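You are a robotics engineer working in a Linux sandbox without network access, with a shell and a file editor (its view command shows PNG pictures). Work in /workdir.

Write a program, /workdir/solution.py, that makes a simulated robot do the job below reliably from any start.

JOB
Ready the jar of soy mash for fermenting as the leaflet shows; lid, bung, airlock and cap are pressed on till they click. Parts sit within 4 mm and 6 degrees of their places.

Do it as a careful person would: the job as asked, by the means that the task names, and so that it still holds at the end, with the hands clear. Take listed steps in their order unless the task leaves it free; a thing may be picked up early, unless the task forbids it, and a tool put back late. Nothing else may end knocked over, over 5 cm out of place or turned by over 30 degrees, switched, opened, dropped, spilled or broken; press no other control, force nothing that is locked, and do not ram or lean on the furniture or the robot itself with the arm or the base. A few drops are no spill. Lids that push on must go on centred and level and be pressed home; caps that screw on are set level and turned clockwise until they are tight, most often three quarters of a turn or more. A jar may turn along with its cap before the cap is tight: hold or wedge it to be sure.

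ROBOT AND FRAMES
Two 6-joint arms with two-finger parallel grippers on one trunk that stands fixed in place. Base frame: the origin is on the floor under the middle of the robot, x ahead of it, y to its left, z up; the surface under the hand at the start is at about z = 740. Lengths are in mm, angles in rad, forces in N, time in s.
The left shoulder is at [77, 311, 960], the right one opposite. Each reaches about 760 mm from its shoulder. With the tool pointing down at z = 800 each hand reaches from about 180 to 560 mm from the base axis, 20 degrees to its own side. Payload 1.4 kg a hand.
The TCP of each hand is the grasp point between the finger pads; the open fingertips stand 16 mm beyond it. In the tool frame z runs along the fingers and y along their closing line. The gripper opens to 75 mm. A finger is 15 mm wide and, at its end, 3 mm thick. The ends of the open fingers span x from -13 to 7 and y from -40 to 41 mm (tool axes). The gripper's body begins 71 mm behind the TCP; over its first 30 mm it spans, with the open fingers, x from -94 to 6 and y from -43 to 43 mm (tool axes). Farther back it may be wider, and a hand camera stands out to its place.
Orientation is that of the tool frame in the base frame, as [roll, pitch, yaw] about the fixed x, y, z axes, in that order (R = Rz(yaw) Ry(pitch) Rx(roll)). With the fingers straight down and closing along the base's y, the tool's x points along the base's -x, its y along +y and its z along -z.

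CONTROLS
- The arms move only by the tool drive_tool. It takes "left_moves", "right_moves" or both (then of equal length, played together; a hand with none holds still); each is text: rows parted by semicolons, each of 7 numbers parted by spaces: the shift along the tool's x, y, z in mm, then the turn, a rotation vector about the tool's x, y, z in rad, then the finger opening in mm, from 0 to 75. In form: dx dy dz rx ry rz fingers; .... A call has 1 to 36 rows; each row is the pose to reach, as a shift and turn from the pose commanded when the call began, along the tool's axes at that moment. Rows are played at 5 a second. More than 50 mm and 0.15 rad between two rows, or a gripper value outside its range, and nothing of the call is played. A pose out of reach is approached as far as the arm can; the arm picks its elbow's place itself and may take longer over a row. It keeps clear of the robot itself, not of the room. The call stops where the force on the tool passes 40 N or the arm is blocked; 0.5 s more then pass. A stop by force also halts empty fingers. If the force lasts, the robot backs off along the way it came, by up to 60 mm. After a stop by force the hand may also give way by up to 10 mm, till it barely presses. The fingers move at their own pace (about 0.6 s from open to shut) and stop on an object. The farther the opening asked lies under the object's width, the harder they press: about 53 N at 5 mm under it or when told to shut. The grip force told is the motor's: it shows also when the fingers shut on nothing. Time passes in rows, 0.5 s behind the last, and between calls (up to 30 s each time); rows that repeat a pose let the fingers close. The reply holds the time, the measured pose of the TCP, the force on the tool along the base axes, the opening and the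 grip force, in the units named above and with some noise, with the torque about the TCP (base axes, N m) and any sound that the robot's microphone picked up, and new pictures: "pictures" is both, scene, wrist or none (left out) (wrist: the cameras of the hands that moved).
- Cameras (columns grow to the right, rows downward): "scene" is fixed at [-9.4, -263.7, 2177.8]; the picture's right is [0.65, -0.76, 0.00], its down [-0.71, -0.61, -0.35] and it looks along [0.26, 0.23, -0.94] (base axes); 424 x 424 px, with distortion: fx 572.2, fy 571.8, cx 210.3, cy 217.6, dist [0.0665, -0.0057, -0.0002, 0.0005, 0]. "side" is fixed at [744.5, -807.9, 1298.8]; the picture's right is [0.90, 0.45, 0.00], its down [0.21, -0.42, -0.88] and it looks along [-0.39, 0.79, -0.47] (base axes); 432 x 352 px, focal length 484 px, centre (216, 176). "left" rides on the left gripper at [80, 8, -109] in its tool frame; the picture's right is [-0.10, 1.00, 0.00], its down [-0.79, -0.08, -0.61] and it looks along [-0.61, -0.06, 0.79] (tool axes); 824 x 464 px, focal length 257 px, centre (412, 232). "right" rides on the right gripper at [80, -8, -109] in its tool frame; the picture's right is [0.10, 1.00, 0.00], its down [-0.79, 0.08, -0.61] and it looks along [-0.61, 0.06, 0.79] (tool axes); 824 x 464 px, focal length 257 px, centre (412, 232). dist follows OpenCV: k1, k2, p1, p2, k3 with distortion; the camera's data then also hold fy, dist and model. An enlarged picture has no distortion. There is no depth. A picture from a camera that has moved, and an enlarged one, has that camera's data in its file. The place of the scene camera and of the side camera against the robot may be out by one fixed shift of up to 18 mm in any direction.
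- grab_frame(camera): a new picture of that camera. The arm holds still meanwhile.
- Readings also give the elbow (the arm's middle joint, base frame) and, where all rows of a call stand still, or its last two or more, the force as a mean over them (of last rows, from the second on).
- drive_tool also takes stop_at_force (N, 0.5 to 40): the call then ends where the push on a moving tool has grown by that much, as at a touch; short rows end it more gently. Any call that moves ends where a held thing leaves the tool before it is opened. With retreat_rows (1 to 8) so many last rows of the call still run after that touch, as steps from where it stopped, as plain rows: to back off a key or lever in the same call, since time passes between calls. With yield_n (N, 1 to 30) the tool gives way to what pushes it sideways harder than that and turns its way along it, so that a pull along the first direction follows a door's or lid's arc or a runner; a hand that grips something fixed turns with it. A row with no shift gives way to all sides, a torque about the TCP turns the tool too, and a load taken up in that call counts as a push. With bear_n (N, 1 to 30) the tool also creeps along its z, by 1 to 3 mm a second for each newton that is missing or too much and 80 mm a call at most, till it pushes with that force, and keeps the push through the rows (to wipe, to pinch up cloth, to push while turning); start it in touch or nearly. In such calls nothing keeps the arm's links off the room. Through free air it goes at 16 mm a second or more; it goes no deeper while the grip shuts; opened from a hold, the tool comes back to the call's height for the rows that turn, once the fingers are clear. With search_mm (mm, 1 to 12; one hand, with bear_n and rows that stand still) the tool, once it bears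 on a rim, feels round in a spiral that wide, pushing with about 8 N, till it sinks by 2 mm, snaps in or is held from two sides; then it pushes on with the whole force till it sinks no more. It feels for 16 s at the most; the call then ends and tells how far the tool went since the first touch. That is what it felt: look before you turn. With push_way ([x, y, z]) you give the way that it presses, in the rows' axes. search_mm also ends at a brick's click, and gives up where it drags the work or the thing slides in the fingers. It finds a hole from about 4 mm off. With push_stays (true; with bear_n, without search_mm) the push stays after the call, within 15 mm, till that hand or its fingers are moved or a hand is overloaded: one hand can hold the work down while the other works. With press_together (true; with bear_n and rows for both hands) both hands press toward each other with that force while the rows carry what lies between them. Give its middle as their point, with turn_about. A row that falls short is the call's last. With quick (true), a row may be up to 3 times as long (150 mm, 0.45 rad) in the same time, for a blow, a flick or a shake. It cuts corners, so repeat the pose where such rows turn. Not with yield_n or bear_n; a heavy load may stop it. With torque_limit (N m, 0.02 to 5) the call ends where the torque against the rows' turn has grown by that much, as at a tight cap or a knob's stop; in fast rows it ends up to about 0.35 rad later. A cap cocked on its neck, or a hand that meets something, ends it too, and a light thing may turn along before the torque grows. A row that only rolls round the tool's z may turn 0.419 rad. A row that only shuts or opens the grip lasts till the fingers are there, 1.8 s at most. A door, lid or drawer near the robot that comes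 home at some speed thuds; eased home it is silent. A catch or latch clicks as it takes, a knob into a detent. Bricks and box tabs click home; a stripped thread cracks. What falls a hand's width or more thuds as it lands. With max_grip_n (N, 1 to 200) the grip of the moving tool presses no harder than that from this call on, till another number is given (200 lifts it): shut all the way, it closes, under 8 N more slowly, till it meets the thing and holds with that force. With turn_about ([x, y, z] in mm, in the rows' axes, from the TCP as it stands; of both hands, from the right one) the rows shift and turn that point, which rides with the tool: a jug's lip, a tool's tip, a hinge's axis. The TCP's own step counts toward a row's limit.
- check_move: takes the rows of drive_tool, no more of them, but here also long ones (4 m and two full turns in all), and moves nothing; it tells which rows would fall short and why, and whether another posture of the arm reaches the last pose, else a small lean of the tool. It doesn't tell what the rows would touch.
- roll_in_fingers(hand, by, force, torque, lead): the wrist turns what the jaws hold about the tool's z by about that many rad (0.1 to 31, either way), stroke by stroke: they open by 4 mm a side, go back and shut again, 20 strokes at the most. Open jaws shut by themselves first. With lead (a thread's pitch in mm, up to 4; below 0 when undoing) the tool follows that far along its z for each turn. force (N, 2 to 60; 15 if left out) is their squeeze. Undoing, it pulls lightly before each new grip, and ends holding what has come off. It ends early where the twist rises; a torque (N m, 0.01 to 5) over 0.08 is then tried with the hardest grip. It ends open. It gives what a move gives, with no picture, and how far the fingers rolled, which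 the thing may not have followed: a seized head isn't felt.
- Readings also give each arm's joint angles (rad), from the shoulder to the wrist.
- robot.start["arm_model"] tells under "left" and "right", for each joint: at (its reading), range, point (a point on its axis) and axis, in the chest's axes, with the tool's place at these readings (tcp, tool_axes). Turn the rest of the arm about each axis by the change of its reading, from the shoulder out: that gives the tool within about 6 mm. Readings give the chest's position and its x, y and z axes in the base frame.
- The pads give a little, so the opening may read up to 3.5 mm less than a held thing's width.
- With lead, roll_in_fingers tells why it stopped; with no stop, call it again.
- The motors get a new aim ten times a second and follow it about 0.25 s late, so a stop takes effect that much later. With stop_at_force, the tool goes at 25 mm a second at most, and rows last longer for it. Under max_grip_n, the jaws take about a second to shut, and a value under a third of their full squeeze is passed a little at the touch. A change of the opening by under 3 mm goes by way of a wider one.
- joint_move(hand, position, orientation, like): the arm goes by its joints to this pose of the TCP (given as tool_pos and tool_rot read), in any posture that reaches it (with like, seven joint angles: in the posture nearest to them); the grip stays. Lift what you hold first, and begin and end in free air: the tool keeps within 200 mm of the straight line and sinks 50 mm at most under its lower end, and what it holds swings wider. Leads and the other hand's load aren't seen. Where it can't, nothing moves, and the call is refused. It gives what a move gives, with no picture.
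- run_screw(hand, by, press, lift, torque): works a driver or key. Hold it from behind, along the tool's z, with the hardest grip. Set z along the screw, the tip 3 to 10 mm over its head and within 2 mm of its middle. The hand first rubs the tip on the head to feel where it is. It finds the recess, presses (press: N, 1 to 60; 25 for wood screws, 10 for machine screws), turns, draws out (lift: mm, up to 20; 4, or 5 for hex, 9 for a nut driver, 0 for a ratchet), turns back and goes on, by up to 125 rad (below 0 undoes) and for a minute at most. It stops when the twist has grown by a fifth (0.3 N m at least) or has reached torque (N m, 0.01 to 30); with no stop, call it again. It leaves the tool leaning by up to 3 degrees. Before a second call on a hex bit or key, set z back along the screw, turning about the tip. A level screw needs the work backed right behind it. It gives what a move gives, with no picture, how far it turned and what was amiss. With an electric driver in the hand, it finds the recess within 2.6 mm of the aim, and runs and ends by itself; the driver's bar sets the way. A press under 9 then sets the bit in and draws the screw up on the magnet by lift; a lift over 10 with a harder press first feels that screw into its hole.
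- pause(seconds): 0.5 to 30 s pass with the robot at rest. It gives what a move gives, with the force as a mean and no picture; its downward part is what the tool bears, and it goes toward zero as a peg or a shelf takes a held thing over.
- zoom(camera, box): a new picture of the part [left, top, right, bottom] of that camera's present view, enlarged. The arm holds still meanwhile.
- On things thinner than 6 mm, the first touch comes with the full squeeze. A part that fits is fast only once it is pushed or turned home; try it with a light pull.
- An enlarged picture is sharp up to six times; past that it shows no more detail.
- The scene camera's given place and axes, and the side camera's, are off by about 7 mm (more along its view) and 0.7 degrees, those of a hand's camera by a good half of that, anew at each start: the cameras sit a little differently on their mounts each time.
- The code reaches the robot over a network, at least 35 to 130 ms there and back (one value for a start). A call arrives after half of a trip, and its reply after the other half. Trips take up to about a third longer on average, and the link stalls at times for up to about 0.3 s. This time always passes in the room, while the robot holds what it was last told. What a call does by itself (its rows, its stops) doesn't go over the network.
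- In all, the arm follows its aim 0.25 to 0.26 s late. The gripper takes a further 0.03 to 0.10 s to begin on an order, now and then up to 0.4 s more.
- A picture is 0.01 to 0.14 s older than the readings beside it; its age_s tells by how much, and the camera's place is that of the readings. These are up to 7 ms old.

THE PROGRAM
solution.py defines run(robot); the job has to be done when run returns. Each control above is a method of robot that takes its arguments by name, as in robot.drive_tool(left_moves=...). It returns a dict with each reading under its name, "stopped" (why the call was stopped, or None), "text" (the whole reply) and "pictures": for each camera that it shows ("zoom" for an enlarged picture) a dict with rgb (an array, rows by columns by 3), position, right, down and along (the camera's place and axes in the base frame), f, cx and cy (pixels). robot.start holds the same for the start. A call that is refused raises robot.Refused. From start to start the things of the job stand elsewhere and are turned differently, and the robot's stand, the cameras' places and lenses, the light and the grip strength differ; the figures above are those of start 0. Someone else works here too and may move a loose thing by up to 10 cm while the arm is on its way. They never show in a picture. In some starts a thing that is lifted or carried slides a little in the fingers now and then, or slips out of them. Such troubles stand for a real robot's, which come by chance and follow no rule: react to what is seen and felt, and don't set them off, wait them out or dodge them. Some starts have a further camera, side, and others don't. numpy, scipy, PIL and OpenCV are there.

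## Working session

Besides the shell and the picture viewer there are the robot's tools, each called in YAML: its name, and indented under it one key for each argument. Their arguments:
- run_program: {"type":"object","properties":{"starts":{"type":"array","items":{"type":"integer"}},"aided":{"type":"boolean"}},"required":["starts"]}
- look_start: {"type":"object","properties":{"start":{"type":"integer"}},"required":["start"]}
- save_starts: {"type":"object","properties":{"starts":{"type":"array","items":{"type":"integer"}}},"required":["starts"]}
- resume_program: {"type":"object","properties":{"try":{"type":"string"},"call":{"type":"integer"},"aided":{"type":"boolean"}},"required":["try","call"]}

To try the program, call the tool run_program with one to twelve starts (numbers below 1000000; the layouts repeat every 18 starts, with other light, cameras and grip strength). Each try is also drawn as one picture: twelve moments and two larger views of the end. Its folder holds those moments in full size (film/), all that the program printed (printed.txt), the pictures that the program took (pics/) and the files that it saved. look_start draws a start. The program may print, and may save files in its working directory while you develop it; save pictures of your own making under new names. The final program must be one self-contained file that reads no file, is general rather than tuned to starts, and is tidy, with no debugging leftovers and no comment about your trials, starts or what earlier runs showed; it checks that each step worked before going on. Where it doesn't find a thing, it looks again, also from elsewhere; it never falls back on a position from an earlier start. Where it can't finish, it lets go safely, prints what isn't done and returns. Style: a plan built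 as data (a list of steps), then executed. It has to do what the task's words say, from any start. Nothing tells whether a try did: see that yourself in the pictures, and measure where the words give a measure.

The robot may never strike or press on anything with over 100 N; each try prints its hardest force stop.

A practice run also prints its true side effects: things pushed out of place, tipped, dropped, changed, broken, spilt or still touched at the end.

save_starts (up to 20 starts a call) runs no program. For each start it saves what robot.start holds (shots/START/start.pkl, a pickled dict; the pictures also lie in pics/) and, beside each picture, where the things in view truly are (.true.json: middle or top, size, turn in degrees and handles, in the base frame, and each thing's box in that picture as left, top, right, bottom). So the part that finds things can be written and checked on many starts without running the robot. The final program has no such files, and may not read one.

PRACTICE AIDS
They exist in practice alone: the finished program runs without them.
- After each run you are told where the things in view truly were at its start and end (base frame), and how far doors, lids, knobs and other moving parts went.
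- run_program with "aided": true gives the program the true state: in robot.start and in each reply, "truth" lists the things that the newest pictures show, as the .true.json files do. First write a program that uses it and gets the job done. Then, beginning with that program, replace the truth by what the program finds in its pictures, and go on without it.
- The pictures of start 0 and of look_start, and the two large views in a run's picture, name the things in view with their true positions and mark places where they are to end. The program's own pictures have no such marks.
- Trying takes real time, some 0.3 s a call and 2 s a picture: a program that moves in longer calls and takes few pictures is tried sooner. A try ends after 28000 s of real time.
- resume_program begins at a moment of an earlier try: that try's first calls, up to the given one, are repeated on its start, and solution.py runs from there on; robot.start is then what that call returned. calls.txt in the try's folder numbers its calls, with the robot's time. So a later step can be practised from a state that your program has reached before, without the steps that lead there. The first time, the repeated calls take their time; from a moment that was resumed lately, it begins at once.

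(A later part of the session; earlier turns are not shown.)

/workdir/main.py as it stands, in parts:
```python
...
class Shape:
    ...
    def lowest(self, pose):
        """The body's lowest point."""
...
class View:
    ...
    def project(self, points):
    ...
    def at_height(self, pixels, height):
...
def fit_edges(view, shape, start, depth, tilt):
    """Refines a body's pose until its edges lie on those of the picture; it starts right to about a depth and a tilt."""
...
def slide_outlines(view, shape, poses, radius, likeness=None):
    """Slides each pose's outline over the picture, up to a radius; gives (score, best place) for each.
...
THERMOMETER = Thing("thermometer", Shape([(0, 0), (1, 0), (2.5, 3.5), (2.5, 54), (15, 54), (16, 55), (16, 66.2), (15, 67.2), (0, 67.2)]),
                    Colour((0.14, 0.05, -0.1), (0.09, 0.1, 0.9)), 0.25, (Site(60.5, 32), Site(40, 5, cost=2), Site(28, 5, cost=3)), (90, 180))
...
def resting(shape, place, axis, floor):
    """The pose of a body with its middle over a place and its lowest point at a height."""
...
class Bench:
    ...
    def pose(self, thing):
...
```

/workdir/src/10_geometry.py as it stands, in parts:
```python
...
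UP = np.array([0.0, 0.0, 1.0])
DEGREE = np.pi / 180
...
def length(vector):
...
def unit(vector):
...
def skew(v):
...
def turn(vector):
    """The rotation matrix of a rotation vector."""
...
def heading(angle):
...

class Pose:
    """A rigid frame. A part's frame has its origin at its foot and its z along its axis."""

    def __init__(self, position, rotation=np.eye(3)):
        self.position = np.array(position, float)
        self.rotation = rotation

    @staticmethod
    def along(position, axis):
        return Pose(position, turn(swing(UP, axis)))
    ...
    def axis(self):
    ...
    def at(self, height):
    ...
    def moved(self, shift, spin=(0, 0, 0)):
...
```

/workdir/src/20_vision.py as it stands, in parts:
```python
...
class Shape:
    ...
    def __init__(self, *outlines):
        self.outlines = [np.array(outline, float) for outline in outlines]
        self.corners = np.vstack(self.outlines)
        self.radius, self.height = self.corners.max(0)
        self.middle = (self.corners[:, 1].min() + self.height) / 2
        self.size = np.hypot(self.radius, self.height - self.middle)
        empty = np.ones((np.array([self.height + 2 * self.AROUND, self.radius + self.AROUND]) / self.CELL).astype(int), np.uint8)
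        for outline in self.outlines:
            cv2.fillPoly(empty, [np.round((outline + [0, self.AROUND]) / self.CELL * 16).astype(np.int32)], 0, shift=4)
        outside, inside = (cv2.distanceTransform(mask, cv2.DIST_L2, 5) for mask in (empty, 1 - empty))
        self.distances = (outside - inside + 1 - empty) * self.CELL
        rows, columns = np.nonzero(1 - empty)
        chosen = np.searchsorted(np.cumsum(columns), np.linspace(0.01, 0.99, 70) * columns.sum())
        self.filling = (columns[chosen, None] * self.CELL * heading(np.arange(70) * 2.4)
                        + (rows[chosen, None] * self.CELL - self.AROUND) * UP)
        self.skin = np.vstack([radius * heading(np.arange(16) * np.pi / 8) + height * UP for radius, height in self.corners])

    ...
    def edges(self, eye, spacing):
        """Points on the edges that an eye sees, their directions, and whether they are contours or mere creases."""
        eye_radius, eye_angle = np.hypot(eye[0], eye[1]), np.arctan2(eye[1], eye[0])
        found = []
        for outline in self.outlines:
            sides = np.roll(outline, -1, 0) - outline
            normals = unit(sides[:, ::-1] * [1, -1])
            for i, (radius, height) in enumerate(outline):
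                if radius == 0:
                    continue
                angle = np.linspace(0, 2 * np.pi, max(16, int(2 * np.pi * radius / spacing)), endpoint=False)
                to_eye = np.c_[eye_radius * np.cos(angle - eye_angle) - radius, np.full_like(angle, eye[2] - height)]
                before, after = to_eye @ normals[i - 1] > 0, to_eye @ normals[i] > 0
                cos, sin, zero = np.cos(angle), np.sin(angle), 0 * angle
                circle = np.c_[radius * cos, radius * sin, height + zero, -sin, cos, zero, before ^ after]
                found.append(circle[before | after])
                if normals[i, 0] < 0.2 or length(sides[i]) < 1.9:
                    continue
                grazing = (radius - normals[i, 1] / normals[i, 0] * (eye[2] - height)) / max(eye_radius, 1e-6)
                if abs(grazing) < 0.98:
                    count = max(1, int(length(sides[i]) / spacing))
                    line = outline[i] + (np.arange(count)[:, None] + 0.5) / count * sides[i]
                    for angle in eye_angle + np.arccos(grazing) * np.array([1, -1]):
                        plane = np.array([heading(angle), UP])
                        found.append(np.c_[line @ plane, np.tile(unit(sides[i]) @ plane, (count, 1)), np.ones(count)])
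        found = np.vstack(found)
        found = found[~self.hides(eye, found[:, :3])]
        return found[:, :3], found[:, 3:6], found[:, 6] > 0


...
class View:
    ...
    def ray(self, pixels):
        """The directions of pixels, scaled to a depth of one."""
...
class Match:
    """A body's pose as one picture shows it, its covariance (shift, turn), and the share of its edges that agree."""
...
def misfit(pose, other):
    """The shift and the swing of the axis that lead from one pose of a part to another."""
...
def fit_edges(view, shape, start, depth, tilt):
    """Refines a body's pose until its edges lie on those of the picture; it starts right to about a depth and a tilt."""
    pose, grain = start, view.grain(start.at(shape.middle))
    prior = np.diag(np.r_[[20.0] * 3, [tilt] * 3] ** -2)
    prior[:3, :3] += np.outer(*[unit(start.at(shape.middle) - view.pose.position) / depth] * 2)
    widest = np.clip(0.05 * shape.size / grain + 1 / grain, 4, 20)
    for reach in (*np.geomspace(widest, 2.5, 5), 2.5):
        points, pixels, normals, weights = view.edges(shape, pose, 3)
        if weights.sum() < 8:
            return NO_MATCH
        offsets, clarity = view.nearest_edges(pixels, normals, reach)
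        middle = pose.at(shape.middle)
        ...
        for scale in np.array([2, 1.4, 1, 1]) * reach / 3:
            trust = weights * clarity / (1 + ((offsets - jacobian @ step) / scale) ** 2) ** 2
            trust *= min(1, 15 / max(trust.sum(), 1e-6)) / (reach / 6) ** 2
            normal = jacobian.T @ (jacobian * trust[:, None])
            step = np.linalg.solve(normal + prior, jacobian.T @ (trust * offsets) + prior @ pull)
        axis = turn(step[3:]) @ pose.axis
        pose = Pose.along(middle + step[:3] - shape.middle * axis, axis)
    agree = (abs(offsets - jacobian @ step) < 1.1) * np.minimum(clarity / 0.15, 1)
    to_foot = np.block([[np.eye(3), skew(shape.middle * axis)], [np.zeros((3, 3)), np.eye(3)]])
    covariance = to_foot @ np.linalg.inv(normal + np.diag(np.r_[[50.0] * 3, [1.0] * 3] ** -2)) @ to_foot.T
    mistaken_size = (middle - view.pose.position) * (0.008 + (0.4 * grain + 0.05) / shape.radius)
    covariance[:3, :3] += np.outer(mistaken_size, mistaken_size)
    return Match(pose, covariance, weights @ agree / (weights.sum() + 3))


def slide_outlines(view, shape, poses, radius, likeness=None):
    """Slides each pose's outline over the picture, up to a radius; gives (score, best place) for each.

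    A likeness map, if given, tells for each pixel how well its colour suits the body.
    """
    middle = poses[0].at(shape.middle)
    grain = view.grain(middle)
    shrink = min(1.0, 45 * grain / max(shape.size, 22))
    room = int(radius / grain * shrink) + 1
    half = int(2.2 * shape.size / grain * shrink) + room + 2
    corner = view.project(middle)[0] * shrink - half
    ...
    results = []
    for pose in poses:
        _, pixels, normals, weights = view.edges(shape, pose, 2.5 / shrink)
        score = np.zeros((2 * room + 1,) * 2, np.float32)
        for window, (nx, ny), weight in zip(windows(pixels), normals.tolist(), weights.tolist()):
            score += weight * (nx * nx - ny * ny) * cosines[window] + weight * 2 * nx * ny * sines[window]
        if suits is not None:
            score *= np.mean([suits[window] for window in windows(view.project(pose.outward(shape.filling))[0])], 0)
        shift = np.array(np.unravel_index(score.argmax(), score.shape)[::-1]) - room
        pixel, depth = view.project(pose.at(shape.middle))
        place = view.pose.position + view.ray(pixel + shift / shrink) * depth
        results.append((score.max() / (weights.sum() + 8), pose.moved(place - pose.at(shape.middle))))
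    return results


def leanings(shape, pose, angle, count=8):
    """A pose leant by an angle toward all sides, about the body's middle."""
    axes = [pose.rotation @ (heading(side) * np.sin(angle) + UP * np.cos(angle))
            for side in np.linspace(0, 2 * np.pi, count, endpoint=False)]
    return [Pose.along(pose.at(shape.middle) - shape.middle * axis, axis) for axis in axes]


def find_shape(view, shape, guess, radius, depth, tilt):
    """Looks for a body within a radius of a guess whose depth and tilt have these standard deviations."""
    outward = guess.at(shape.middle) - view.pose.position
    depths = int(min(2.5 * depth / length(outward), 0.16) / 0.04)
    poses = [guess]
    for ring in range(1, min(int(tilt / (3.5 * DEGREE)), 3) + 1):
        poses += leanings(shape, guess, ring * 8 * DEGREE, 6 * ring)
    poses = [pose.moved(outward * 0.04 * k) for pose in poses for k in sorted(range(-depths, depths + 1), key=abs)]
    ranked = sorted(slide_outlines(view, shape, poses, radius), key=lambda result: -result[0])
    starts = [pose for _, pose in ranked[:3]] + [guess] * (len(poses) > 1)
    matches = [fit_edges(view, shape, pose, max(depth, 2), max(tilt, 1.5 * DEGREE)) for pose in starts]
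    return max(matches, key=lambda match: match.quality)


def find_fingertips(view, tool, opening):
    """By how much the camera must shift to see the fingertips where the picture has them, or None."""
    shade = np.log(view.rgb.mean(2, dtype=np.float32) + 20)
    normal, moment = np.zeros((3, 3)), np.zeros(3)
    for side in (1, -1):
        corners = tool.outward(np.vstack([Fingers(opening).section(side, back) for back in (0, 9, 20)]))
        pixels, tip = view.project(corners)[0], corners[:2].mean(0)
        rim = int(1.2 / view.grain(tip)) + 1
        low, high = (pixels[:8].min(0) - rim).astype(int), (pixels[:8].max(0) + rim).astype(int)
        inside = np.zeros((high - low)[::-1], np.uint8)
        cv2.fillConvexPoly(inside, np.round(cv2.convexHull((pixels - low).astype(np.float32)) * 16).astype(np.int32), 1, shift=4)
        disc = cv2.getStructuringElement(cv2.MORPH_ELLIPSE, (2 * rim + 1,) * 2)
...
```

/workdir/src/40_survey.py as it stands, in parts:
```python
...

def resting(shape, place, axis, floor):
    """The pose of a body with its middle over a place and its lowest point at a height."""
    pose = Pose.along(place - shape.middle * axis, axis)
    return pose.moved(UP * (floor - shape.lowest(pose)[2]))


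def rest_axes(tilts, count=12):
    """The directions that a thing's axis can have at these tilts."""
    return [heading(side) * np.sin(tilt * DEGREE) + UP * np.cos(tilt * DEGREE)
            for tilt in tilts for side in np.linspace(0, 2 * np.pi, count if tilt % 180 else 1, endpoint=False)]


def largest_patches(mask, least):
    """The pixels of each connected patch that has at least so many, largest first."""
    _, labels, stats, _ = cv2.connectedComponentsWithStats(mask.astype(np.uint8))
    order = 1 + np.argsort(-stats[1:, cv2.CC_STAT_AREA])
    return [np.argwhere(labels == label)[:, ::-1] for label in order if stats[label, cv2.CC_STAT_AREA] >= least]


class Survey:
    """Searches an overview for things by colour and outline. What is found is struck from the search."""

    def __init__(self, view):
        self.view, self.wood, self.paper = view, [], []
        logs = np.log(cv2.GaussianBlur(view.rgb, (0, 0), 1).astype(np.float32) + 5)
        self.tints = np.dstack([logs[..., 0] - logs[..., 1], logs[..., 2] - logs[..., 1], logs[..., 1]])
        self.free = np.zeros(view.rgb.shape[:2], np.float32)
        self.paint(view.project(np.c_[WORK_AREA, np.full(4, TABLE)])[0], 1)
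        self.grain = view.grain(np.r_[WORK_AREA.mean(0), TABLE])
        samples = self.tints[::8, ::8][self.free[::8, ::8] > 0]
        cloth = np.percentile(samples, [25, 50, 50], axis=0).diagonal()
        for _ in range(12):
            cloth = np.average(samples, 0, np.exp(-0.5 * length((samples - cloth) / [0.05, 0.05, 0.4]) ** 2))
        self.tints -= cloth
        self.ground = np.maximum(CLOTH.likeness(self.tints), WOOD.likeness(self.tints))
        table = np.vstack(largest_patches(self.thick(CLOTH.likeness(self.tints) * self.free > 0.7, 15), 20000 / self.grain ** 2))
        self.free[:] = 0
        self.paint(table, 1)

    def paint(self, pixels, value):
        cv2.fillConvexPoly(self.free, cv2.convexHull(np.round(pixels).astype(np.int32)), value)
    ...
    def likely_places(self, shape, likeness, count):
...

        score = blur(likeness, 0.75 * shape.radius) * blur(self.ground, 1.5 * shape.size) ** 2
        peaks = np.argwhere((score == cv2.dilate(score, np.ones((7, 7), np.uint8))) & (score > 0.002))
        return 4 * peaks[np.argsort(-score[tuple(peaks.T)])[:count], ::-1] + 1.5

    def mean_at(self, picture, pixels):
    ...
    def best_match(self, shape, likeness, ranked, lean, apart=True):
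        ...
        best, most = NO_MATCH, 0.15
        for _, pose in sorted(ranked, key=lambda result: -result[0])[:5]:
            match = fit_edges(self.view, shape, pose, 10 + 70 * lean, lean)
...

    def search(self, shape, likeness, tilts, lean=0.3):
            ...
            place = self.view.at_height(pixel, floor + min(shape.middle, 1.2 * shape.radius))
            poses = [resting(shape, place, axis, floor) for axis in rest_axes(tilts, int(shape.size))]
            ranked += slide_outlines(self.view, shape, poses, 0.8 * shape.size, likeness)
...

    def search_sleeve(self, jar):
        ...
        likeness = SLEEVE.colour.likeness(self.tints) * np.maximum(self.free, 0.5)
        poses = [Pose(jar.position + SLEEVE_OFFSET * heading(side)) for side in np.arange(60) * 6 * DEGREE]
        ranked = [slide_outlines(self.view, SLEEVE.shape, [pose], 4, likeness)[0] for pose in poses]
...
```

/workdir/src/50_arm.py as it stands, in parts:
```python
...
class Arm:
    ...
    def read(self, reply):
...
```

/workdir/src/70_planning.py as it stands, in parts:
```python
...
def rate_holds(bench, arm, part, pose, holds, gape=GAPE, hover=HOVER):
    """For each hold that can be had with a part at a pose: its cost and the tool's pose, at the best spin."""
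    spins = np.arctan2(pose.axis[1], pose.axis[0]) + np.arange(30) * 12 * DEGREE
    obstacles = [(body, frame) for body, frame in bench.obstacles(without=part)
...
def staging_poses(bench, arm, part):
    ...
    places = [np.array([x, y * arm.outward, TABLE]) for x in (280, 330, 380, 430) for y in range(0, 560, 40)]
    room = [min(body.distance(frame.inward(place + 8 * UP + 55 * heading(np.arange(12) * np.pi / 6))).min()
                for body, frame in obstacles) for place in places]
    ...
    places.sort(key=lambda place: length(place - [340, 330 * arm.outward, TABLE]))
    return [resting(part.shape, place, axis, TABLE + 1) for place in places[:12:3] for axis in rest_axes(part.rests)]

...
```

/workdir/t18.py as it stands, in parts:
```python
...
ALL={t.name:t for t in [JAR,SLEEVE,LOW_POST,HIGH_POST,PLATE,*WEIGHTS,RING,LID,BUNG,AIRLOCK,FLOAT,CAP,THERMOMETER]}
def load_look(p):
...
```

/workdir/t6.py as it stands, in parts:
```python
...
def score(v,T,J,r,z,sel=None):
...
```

```bash
cd /workdir && cat > t23.py <<'EOF'
exec(open('t22.py').read().split("for run,n in")[0])
def stage2(v,sh,pose):
    mid=pose.at(sh.middle);out=mid-v.pose.position;hinge=unit(np.cross(pose.axis,out))
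    axes=[turn(hinge*a*DEGREE)@pose.axis for a in range(-24,25,8)]
    return [Pose.along(mid+out*k-sh.middle*ax,ax) for ax in axes for k in np.arange(-3,4)*.04]
def ground(v,sh,pose):
    px=v.project(pose.at(sh.middle))[0];h=np.arctan2(pose.axis[1],pose.axis[0]);H=[]
    for tl in(76,90):
        for a in np.arange(-8,9,2):
            ax=heading(h+a*DEGREE)*np.sin(tl*DEGREE)+UP*np.cos(tl*DEGREE);p=resting(sh,np.zeros(3),ax,740.)
            H.append(resting(sh,v.at_height(px,p.at(sh.middle)[2]),ax,740.))
    return H
for run,n in (('034_start145',179),('034_start145',180),('034_start145',182),('034_start149',179),('034_start149',180)):
    v,E=load_look(f'runs/{run}/L{n}.pkl');e=E[0];v.screens=e['screens'];sh=ALL[e['name']].shape
    d,t=e['tilt'];t=max(t,.15)
    for f in(stage2,ground):
      H=f(v,sh,e['match'].pose);RES=70
      t0=time.time();R=sorted(main.slide_outlines(v,sh,H,10,None,3,RES),key=lambda r:-r[0]);t1=time.time()-t0
      print(run[-3:],n,len(H),f.__name__,'%.1fs'%t1,'scores',np.array([r[0] for r in R[:10]]))
      for K in(1,.5):
        M=[main.fit_edges(v,sh,p,3,.05,K) for _,p in R[:10]];b=max(M,key=lambda m:m.quality)
        print('    K',K,np.array([m.quality for m in M]),'low %.1f tilt %.0f'%(sh.lowest(b.pose)[2],b.pose.tilt/DEGREE))
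EOF
python3 t23.py
```

```text
145 179 49 stage2 1.3s scores [0.61 0.59 0.56 0.55 0.55 0.55 0.54 0.54 0.54 0.54]
    K 1 [0.52 0.56 0.49 0.85 0.44 0.52 0.48 0.44 0.54 0.85] low 742.3 tilt 77
    K 0.5 [0.52 0.53 0.5  0.64 0.43 0.51 0.49 0.48 0.54 0.85] low 742.3 tilt 77
145 179 18 ground 0.6s scores [0.6  0.58 0.58 0.55 0.55 0.53 0.52 0.51 0.5  0.48]
    K 1 [0.84 0.84 0.53 0.84 0.49 0.48 0.43 0.45 0.84 0.56] low 742.3 tilt 77
    K 0.5 [0.54 0.84 0.54 0.85 0.45 0.45 0.43 0.45 0.85 0.56] low 742.2 tilt 77
145 180 49 stage2 1.6s scores [0.55 0.55 0.55 0.54 0.54 0.54 0.54 0.54 0.53 0.52]
    K 1 [0.54 0.57 0.56 0.57 0.86 0.48 0.56 0.51 0.56 0.53] low 742.0 tilt 77
    K 0.5 [0.56 0.57 0.56 0.52 0.86 0.49 0.56 0.53 0.56 0.53] low 742.0 tilt 77
145 180 18 ground 0.5s scores [0.61 0.6  0.55 0.53 0.51 0.5  0.49 0.49 0.47 0.47]
    K 1 [0.53 0.56 0.86 0.47 0.85 0.43 0.44 0.45 0.39 0.41] low 741.9 tilt 77
    K 0.5 [0.52 0.56 0.86 0.45 0.87 0.42 0.46 0.44 0.4  0.31] low 741.5 tilt 77
145 182 49 stage2 0.9s scores [0.63 0.61 0.59 0.59 0.58 0.58 0.56 0.55 0.54 0.54]
    K 1 [0.74 0.48 0.48 0.5  0.74 0.54 0.48 0.5  0.48 0.49] low 741.9 tilt 78
    K 0.5 [0.53 0.51 0.45 0.39 0.75 0.51 0.51 0.37 0.48 0.49] low 741.9 tilt 78
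145 182 18 ground 0.5s scores [0.63 0.6  0.57 0.53 0.52 0.51 0.5  0.49 0.48 0.47]
    K 1 [0.74 0.74 0.51 0.53 0.44 0.34 0.37 0.44 0.41 0.44] low 741.7 tilt 78
    K 0.5 [0.52 0.53 0.49 0.53 0.4  0.34 0.45 0.42 0.45 0.4 ] low 742.0 tilt 78
149 179 49 stage2 1.4s scores [0.7  0.68 0.68 0.65 0.64 0.62 0.62 0.62 0.62 0.62]
    K 1 [0.66 0.69 0.63 0.63 0.61 0.65 0.51 0.92 0.59 0.64] low 742.5 tilt 90
    K 0.5 [0.67 0.68 0.64 0.63 0.54 0.62 0.53 0.92 0.64 0.88] low 742.5 tilt 90
149 179 18 ground 0.5s scores [0.7  0.67 0.65 0.63 0.61 0.61 0.58 0.57 0.55 0.51]
    K 1 [0.68 0.68 0.66 0.92 0.69 0.92 0.65 0.62 0.93 0.43] low 742.7 tilt 90
    K 0.5 [0.66 0.69 0.67 0.92 0.44 0.92 0.56 0.61 0.66 0.34] low 742.6 tilt 90
149 180 49 stage2 1.0s scores [0.68 0.67 0.65 0.64 0.63 0.63 0.62 0.61 0.6  0.59]
    K 1 [0.64 0.63 0.62 0.59 0.58 0.6  0.7  0.66 0.52 0.57] low 742.6 tilt 89
    K 0.5 [0.61 0.57 0.57 0.61 0.58 0.56 0.93 0.93 0.54 0.63] low 743.1 tilt 90
149 180 18 ground 0.5s scores [0.69 0.67 0.64 0.62 0.6  0.59 0.58 0.58 0.55 0.53]
    K 1 [0.63 0.63 0.63 0.93 0.93 0.69 0.63 0.65 0.42 0.93] low 743.7 tilt 90
    K 0.5 [0.58 0.51 0.54 0.93 0.93 0.72 0.58 0.44 0.4  0.92] low 743.7 tilt 90
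```

```bash
cd /workdir
python3 - <<'EOF'
import re
def sub(path,old,new,count=1):
    s=open(path).read();assert s.count(old)>=1,(path,old[:60]);open(path,'w').write(s.replace(old,new,count))
p='src/20_vision.py'
sub(p,'''    to_foot = np.block([[np.eye(3), skew(shape.middle * axis)], [np.zeros((3, 3)), np.eye(3)]])
    covariance = to_foot @ np.linalg.inv(normal + np.diag(np.r_[[50.0] * 3, [1.0] * 3] ** -2)) @ to_foot.T
    mistaken_size = (middle - view.pose.position) * (0.008 + (0.4 * grain + 0.05) / shape.radius)
    covariance[:3, :3] += np.outer(mistaken_size, mistaken_size)
    return Match(pose, covariance, weights @ agree / (weights.sum() + 3))
''','''    quality = weights @ agree / (weights.sum() + 3)
    mistaken_edges = np.repeat([0.1, 0.5 * DEGREE], 3) + np.repeat([8, 6 * DEGREE], 3) * max(0.68 - quality, 0)
    mistaken_size = np.r_[middle - view.pose.position, 0, 0, 0] * (0.008 + (0.4 * grain + 0.05) / shape.radius)
    covariance = (np.linalg.inv(normal + np.diag(np.repeat([50.0, 1.0], 3) ** -2))
                  + np.diag(mistaken_edges ** 2) + np.outer(mistaken_size, mistaken_size))
    to_foot = np.block([[np.eye(3), skew(shape.middle * axis)], [np.zeros((3, 3)), np.eye(3)]])
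    return Match(pose, to_foot @ covariance @ to_foot.T, quality)
''')
sub(p,'np.diag(np.r_[[20.0] * 3, [tilt] * 3] ** -2)','np.diag(np.repeat([20.0, tilt], 3) ** -2)')
sub(p,'''def slide_outlines(view, shape, poses, radius, likeness=None):
    """Slides each pose's outline over the picture, up to a radius; gives (score, best place) for each.
''','''def slide_outlines(view, shape, poses, radius, likeness=None, peaks=1):
    """Slides each pose's outline over the picture, up to a radius; gives (score, pose) for its best places.
''')
sub(p,'''        shift = np.array(np.unravel_index(score.argmax(), score.shape)[::-1]) - room
        pixel, depth = view.project(pose.at(shape.middle))
        place = view.pose.position + view.ray(pixel + shift / shrink) * depth
        results.append((score.max() / (weights.sum() + 8), pose.moved(place - pose.at(shape.middle))))
    return results
''','''        pixel, depth = view.project(pose.at(shape.middle))
        for row, column in highest_peaks(score, 5, peaks):
            place = view.pose.position + view.ray(pixel + np.array([column - room, row - room]) / shrink) * depth
            results.append((score[row, column] / (weights.sum() + 8), pose.moved(place - pose.at(shape.middle))))
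    return results


def most_promising(results, count):
    return [pose for _, pose in sorted(results, key=lambda result: -result[0])[:count]]
''')
sub(p,'''def slide_outlines(''','''def highest_peaks(picture, width, count):
    """The rows and columns of a picture's highest local maxima."""
    peaks = np.argwhere(picture == cv2.dilate(picture, np.ones((width, width), np.uint8)))
    return peaks[np.argsort(-picture[tuple(peaks.T)])[:count]]


def slide_outlines(''')
i=open(p).read();a=i.index('def find_shape');b=i.index('def find_fingertips')
open(p,'w').write(i[:a]+'''def resting(shape, place, axis, floor):
    """The pose of a body with its middle over a place and its lowest point at a height."""
    pose = Pose.along(place - shape.middle * axis, axis)
    return pose.moved(UP * (floor - shape.lowest(pose)[2]))


def set_down(view, shape, pose, floor):
    """A body's pose, slid along the line of sight until it rests on a floor."""
    middle = pose.at(shape.middle)
    place = view.at_height(view.project(middle)[0], floor + middle[2] - shape.lowest(pose)[2])
    return pose.moved(place - middle)


def rest_axes(tilts, sides):
    """The directions that a body's axis has at some tilts, given in degrees, toward some sides."""
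    return [heading(side) * np.sin(tilt * DEGREE) + UP * np.cos(tilt * DEGREE)
            for tilt in tilts for side in (sides if tilt % 180 else sides[:1])]


def find_shape(view, shape, guess, radius, depth, tilt):
    """The matches for a body within a radius of a guess whose depth and tilt have these standard deviations."""
    outward = guess.at(shape.middle) - view.pose.position
    depths = int(min(2.5 * depth / length(outward), 0.16) / 0.04)
    poses = [guess]
    for ring in range(1, min(int(tilt / (3.5 * DEGREE)), 3) + 1):
        poses += [turned(shape, guess, guess.rotation @ axis) for axis in rest_axes([8 * ring], all_round(6 * ring))]
    poses = [pose.moved(outward * 0.04 * k) for pose in poses for k in sorted(range(-depths, depths + 1), key=abs)]
    starts = [pose for pose in most_promising(slide_outlines(view, shape, poses, radius), 3)
              if length(misfit(guess, pose) * np.repeat([1, shape.size], 3)) > 0.8]
    return [fit_edges(view, shape, pose, max(depth, 2), max(tilt, 0.5 * DEGREE)) for pose in [guess] + starts]


def find_resting(view, shape, guess, tilts, floor):
    """The matches for a body that rests on a floor at one of some tilts, much where it is guessed to be."""
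    sides = np.arctan2(guess.axis[1], guess.axis[0]) + np.arange(-8, 9, 2) * DEGREE
    poses = [set_down(view, shape, turned(shape, guess, axis), floor) for axis in rest_axes(tilts, sides)]
    starts = most_promising(slide_outlines(view, shape, poses, 10, peaks=3), 12)
    return [fit_edges(view, shape, pose, 3, 0.05) for pose in starts]


'''+i[b:])
i=open(p).read();a=i.index('def leanings');b=i.index('def resting')
open(p,'w').write(i[:a]+'''def turned(shape, pose, axis):
    """A body's pose, turned about its middle to another axis."""
    return Pose.along(pose.at(shape.middle) - shape.middle * axis, axis)


'''+i[b:])
sub('src/10_geometry.py','''class Pose:
''','''def all_round(count):
    return np.linspace(0, 2 * np.pi, count, endpoint=False)


class Pose:
''')
sub(p,'angle = np.linspace(0, 2 * np.pi, max(16, int(2 * np.pi * radius / spacing)), endpoint=False)','angle = all_round(max(16, int(2 * np.pi * radius / spacing)))')
sub(p,'heading(np.arange(16) * np.pi / 8)','heading(all_round(16))')
sub(p,'''    pose = Pose.along(place - shape.middle * axis, axis)
    return pose.moved(UP * (floor''','''    pose = Pose.along(place - shape.middle * axis, axis)
    return pose.moved(UP * (floor''')
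p='src/40_survey.py'
i=open(p).read();a=i.index('def resting');b=i.index('def largest_patches');open(p,'w').write(i[:a]+i[b:])
sub(p,'rest_axes(tilts, int(shape.size))','rest_axes(tilts, all_round(int(shape.size)))')
sub(p,'''        peaks = np.argwhere((score == cv2.dilate(score, np.ones((7, 7), np.uint8))) & (score > 0.002))
        return 4 * peaks[np.argsort(-score[tuple(peaks.T)])[:count], ::-1] + 1.5
''','''        return [4 * peak[::-1] + 1.5 for peak in highest_peaks(score, 7, count) if score[tuple(peak)] > 0.002]
''')
sub(p,'''        for _, pose in sorted(ranked, key=lambda result: -result[0])[:5]:''','''        for pose in most_promising(ranked, 5):''')
sub(p,'for side in np.arange(60) * 6 * DEGREE]','for side in all_round(60)]')
sub('src/70_planning.py','rest_axes(part.rests)','rest_axes(part.rests, all_round(12))')
sub('src/70_planning.py','heading(np.arange(12) * np.pi / 6)','heading(all_round(12))')
sub('src/70_planning.py','np.arange(30) * 12 * DEGREE','all_round(30)')
EOF
python3 build.py; cat > t23.py <<'EOF'
from t21 import *
for run,n in (('034_start145',179),('034_start145',180),('034_start145',182),('034_start149',179),('034_start149',180),('034_start149',177),('034_start145',178),('034_start144',45),('034_start144',122),('034_start154',82),('034_start145',51)):
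    v,E=load_look(f'runs/{run}/L{n:03d}.pkl');e=E[0];v.screens=e['screens'];th=ALL[e['name']];sh=th.shape
    t0=time.time();M=find_shape(v,sh,e['guess'],e['radius'],*e['tilt']);b=max(M,key=lambda m:m.quality);t1=time.time()
    fl=740. if sh.lowest(b.pose)[2]<746 else 750.
    R=find_resting(v,sh,b.pose,(76,90,180) if th is THERMOMETER else th.rests,fl)
    print(run[-3:],n,th.name[-6:],np.array([m.quality for m in M]),np.array([m.quality for m in R]),'%.1f %.1f'%(t1-t0,time.time()-t1),[int(m.pose.tilt/DEGREE) for m in R])
EOF
python3 t23.py
```

```text
145 179 ometer [0.54 0.44 0.44 0.54] [0.49 0.84 0.84 0.53 0.51 0.49 0.49 0.53 0.52 0.49 0.41 0.38] 1.7 2.2 [96, 76, 76, 77, 97, 89, 75, 77, 97, 89, 93, 76]
145 180 ometer [0.49 0.4  0.42 0.48] [0.53 0.86 0.56 0.48 0.41 0.45 0.56 0.45 0.41 0.51 0.43 0.31] 0.5 2.2 [76, 76, 77, 75, 93, 93, 77, 93, 93, 76, 93, 87]
145 182 ometer [0.56 0.74 0.49 0.5 ] [0.53 0.53 0.53 0.54 0.34 0.48 0.44 0.35 0.34 0.53 0.45 0.45] 1.0 2.1 [78, 78, 78, 78, 87, 76, 92, 88, 88, 78, 92, 92]
149 179 ometer [0.57 0.67 0.69 0.64] [0.68 0.68 0.65 0.68 0.93 0.92 0.45 0.62 0.66 0.41 0.46 0.39] 1.6 2.2 [89, 90, 90, 90, 90, 90, 92, 89, 90, 91, 91, 90]
149 180 ometer [0.62 0.62 0.64 0.62] [0.63 0.63 0.63 0.64 0.43 0.93 0.93 0.7  0.42 0.44 0.55 0.4 ] 1.1 2.4 [89, 89, 89, 89, 91, 89, 90, 89, 91, 90, 89, 91]
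149 177 ometer [0.76 0.86 0.71 0.86] [0.86 0.86 0.41 0.46 0.86 0.84 0.6  0.86 0.55 0.86 0.52 0.78] 1.9 2.3 [74, 74, 78, 75, 74, 76, 74, 74, 74, 74, 77, 76]
145 178 ometer [0.92 0.94 0.92 0.91] [0.92 0.3  0.34 0.34 0.3  0.34 0.31 0.24 0.24 0.08 0.24 0.09] 0.5 1.4 [179, 178, 178, 95, 95, 95, 94, 95, 95, 76, 95, 78]
144 45 g ring [0.68 0.44 0.47] [0.4] 0.6 0.2 [4]
144 122 cap [0.8 0.8 0.8] [0.01 0.01 0.01 0.01 0.01 0.01 0.01 0.01 0.01 0.01 0.01 0.01] 0.5 1.3 [0, 89, 90, 89, 89, 90, 90, 0, 179, 89, 179, 89]
154 82 irlock [0.82 0.81 0.82] [0.74 0.37 0.39 0.24 0.23 0.31 0.19 0.18 0.19 0.19 0.23 0.21] 0.8 2.7 [1, 2, 176, 4, 173, 171, 92, 93, 91, 90, 90, 92]
145 51 bung [0.8  0.81 0.8 ] [0.79 0.22 0.24 0.23 0.25 0.26 0.24 0.24 0.22 0.25 0.2  0.24] 0.7 2.0 [0, 85, 87, 84, 82, 83, 82, 82, 82, 85, 177, 1]
```

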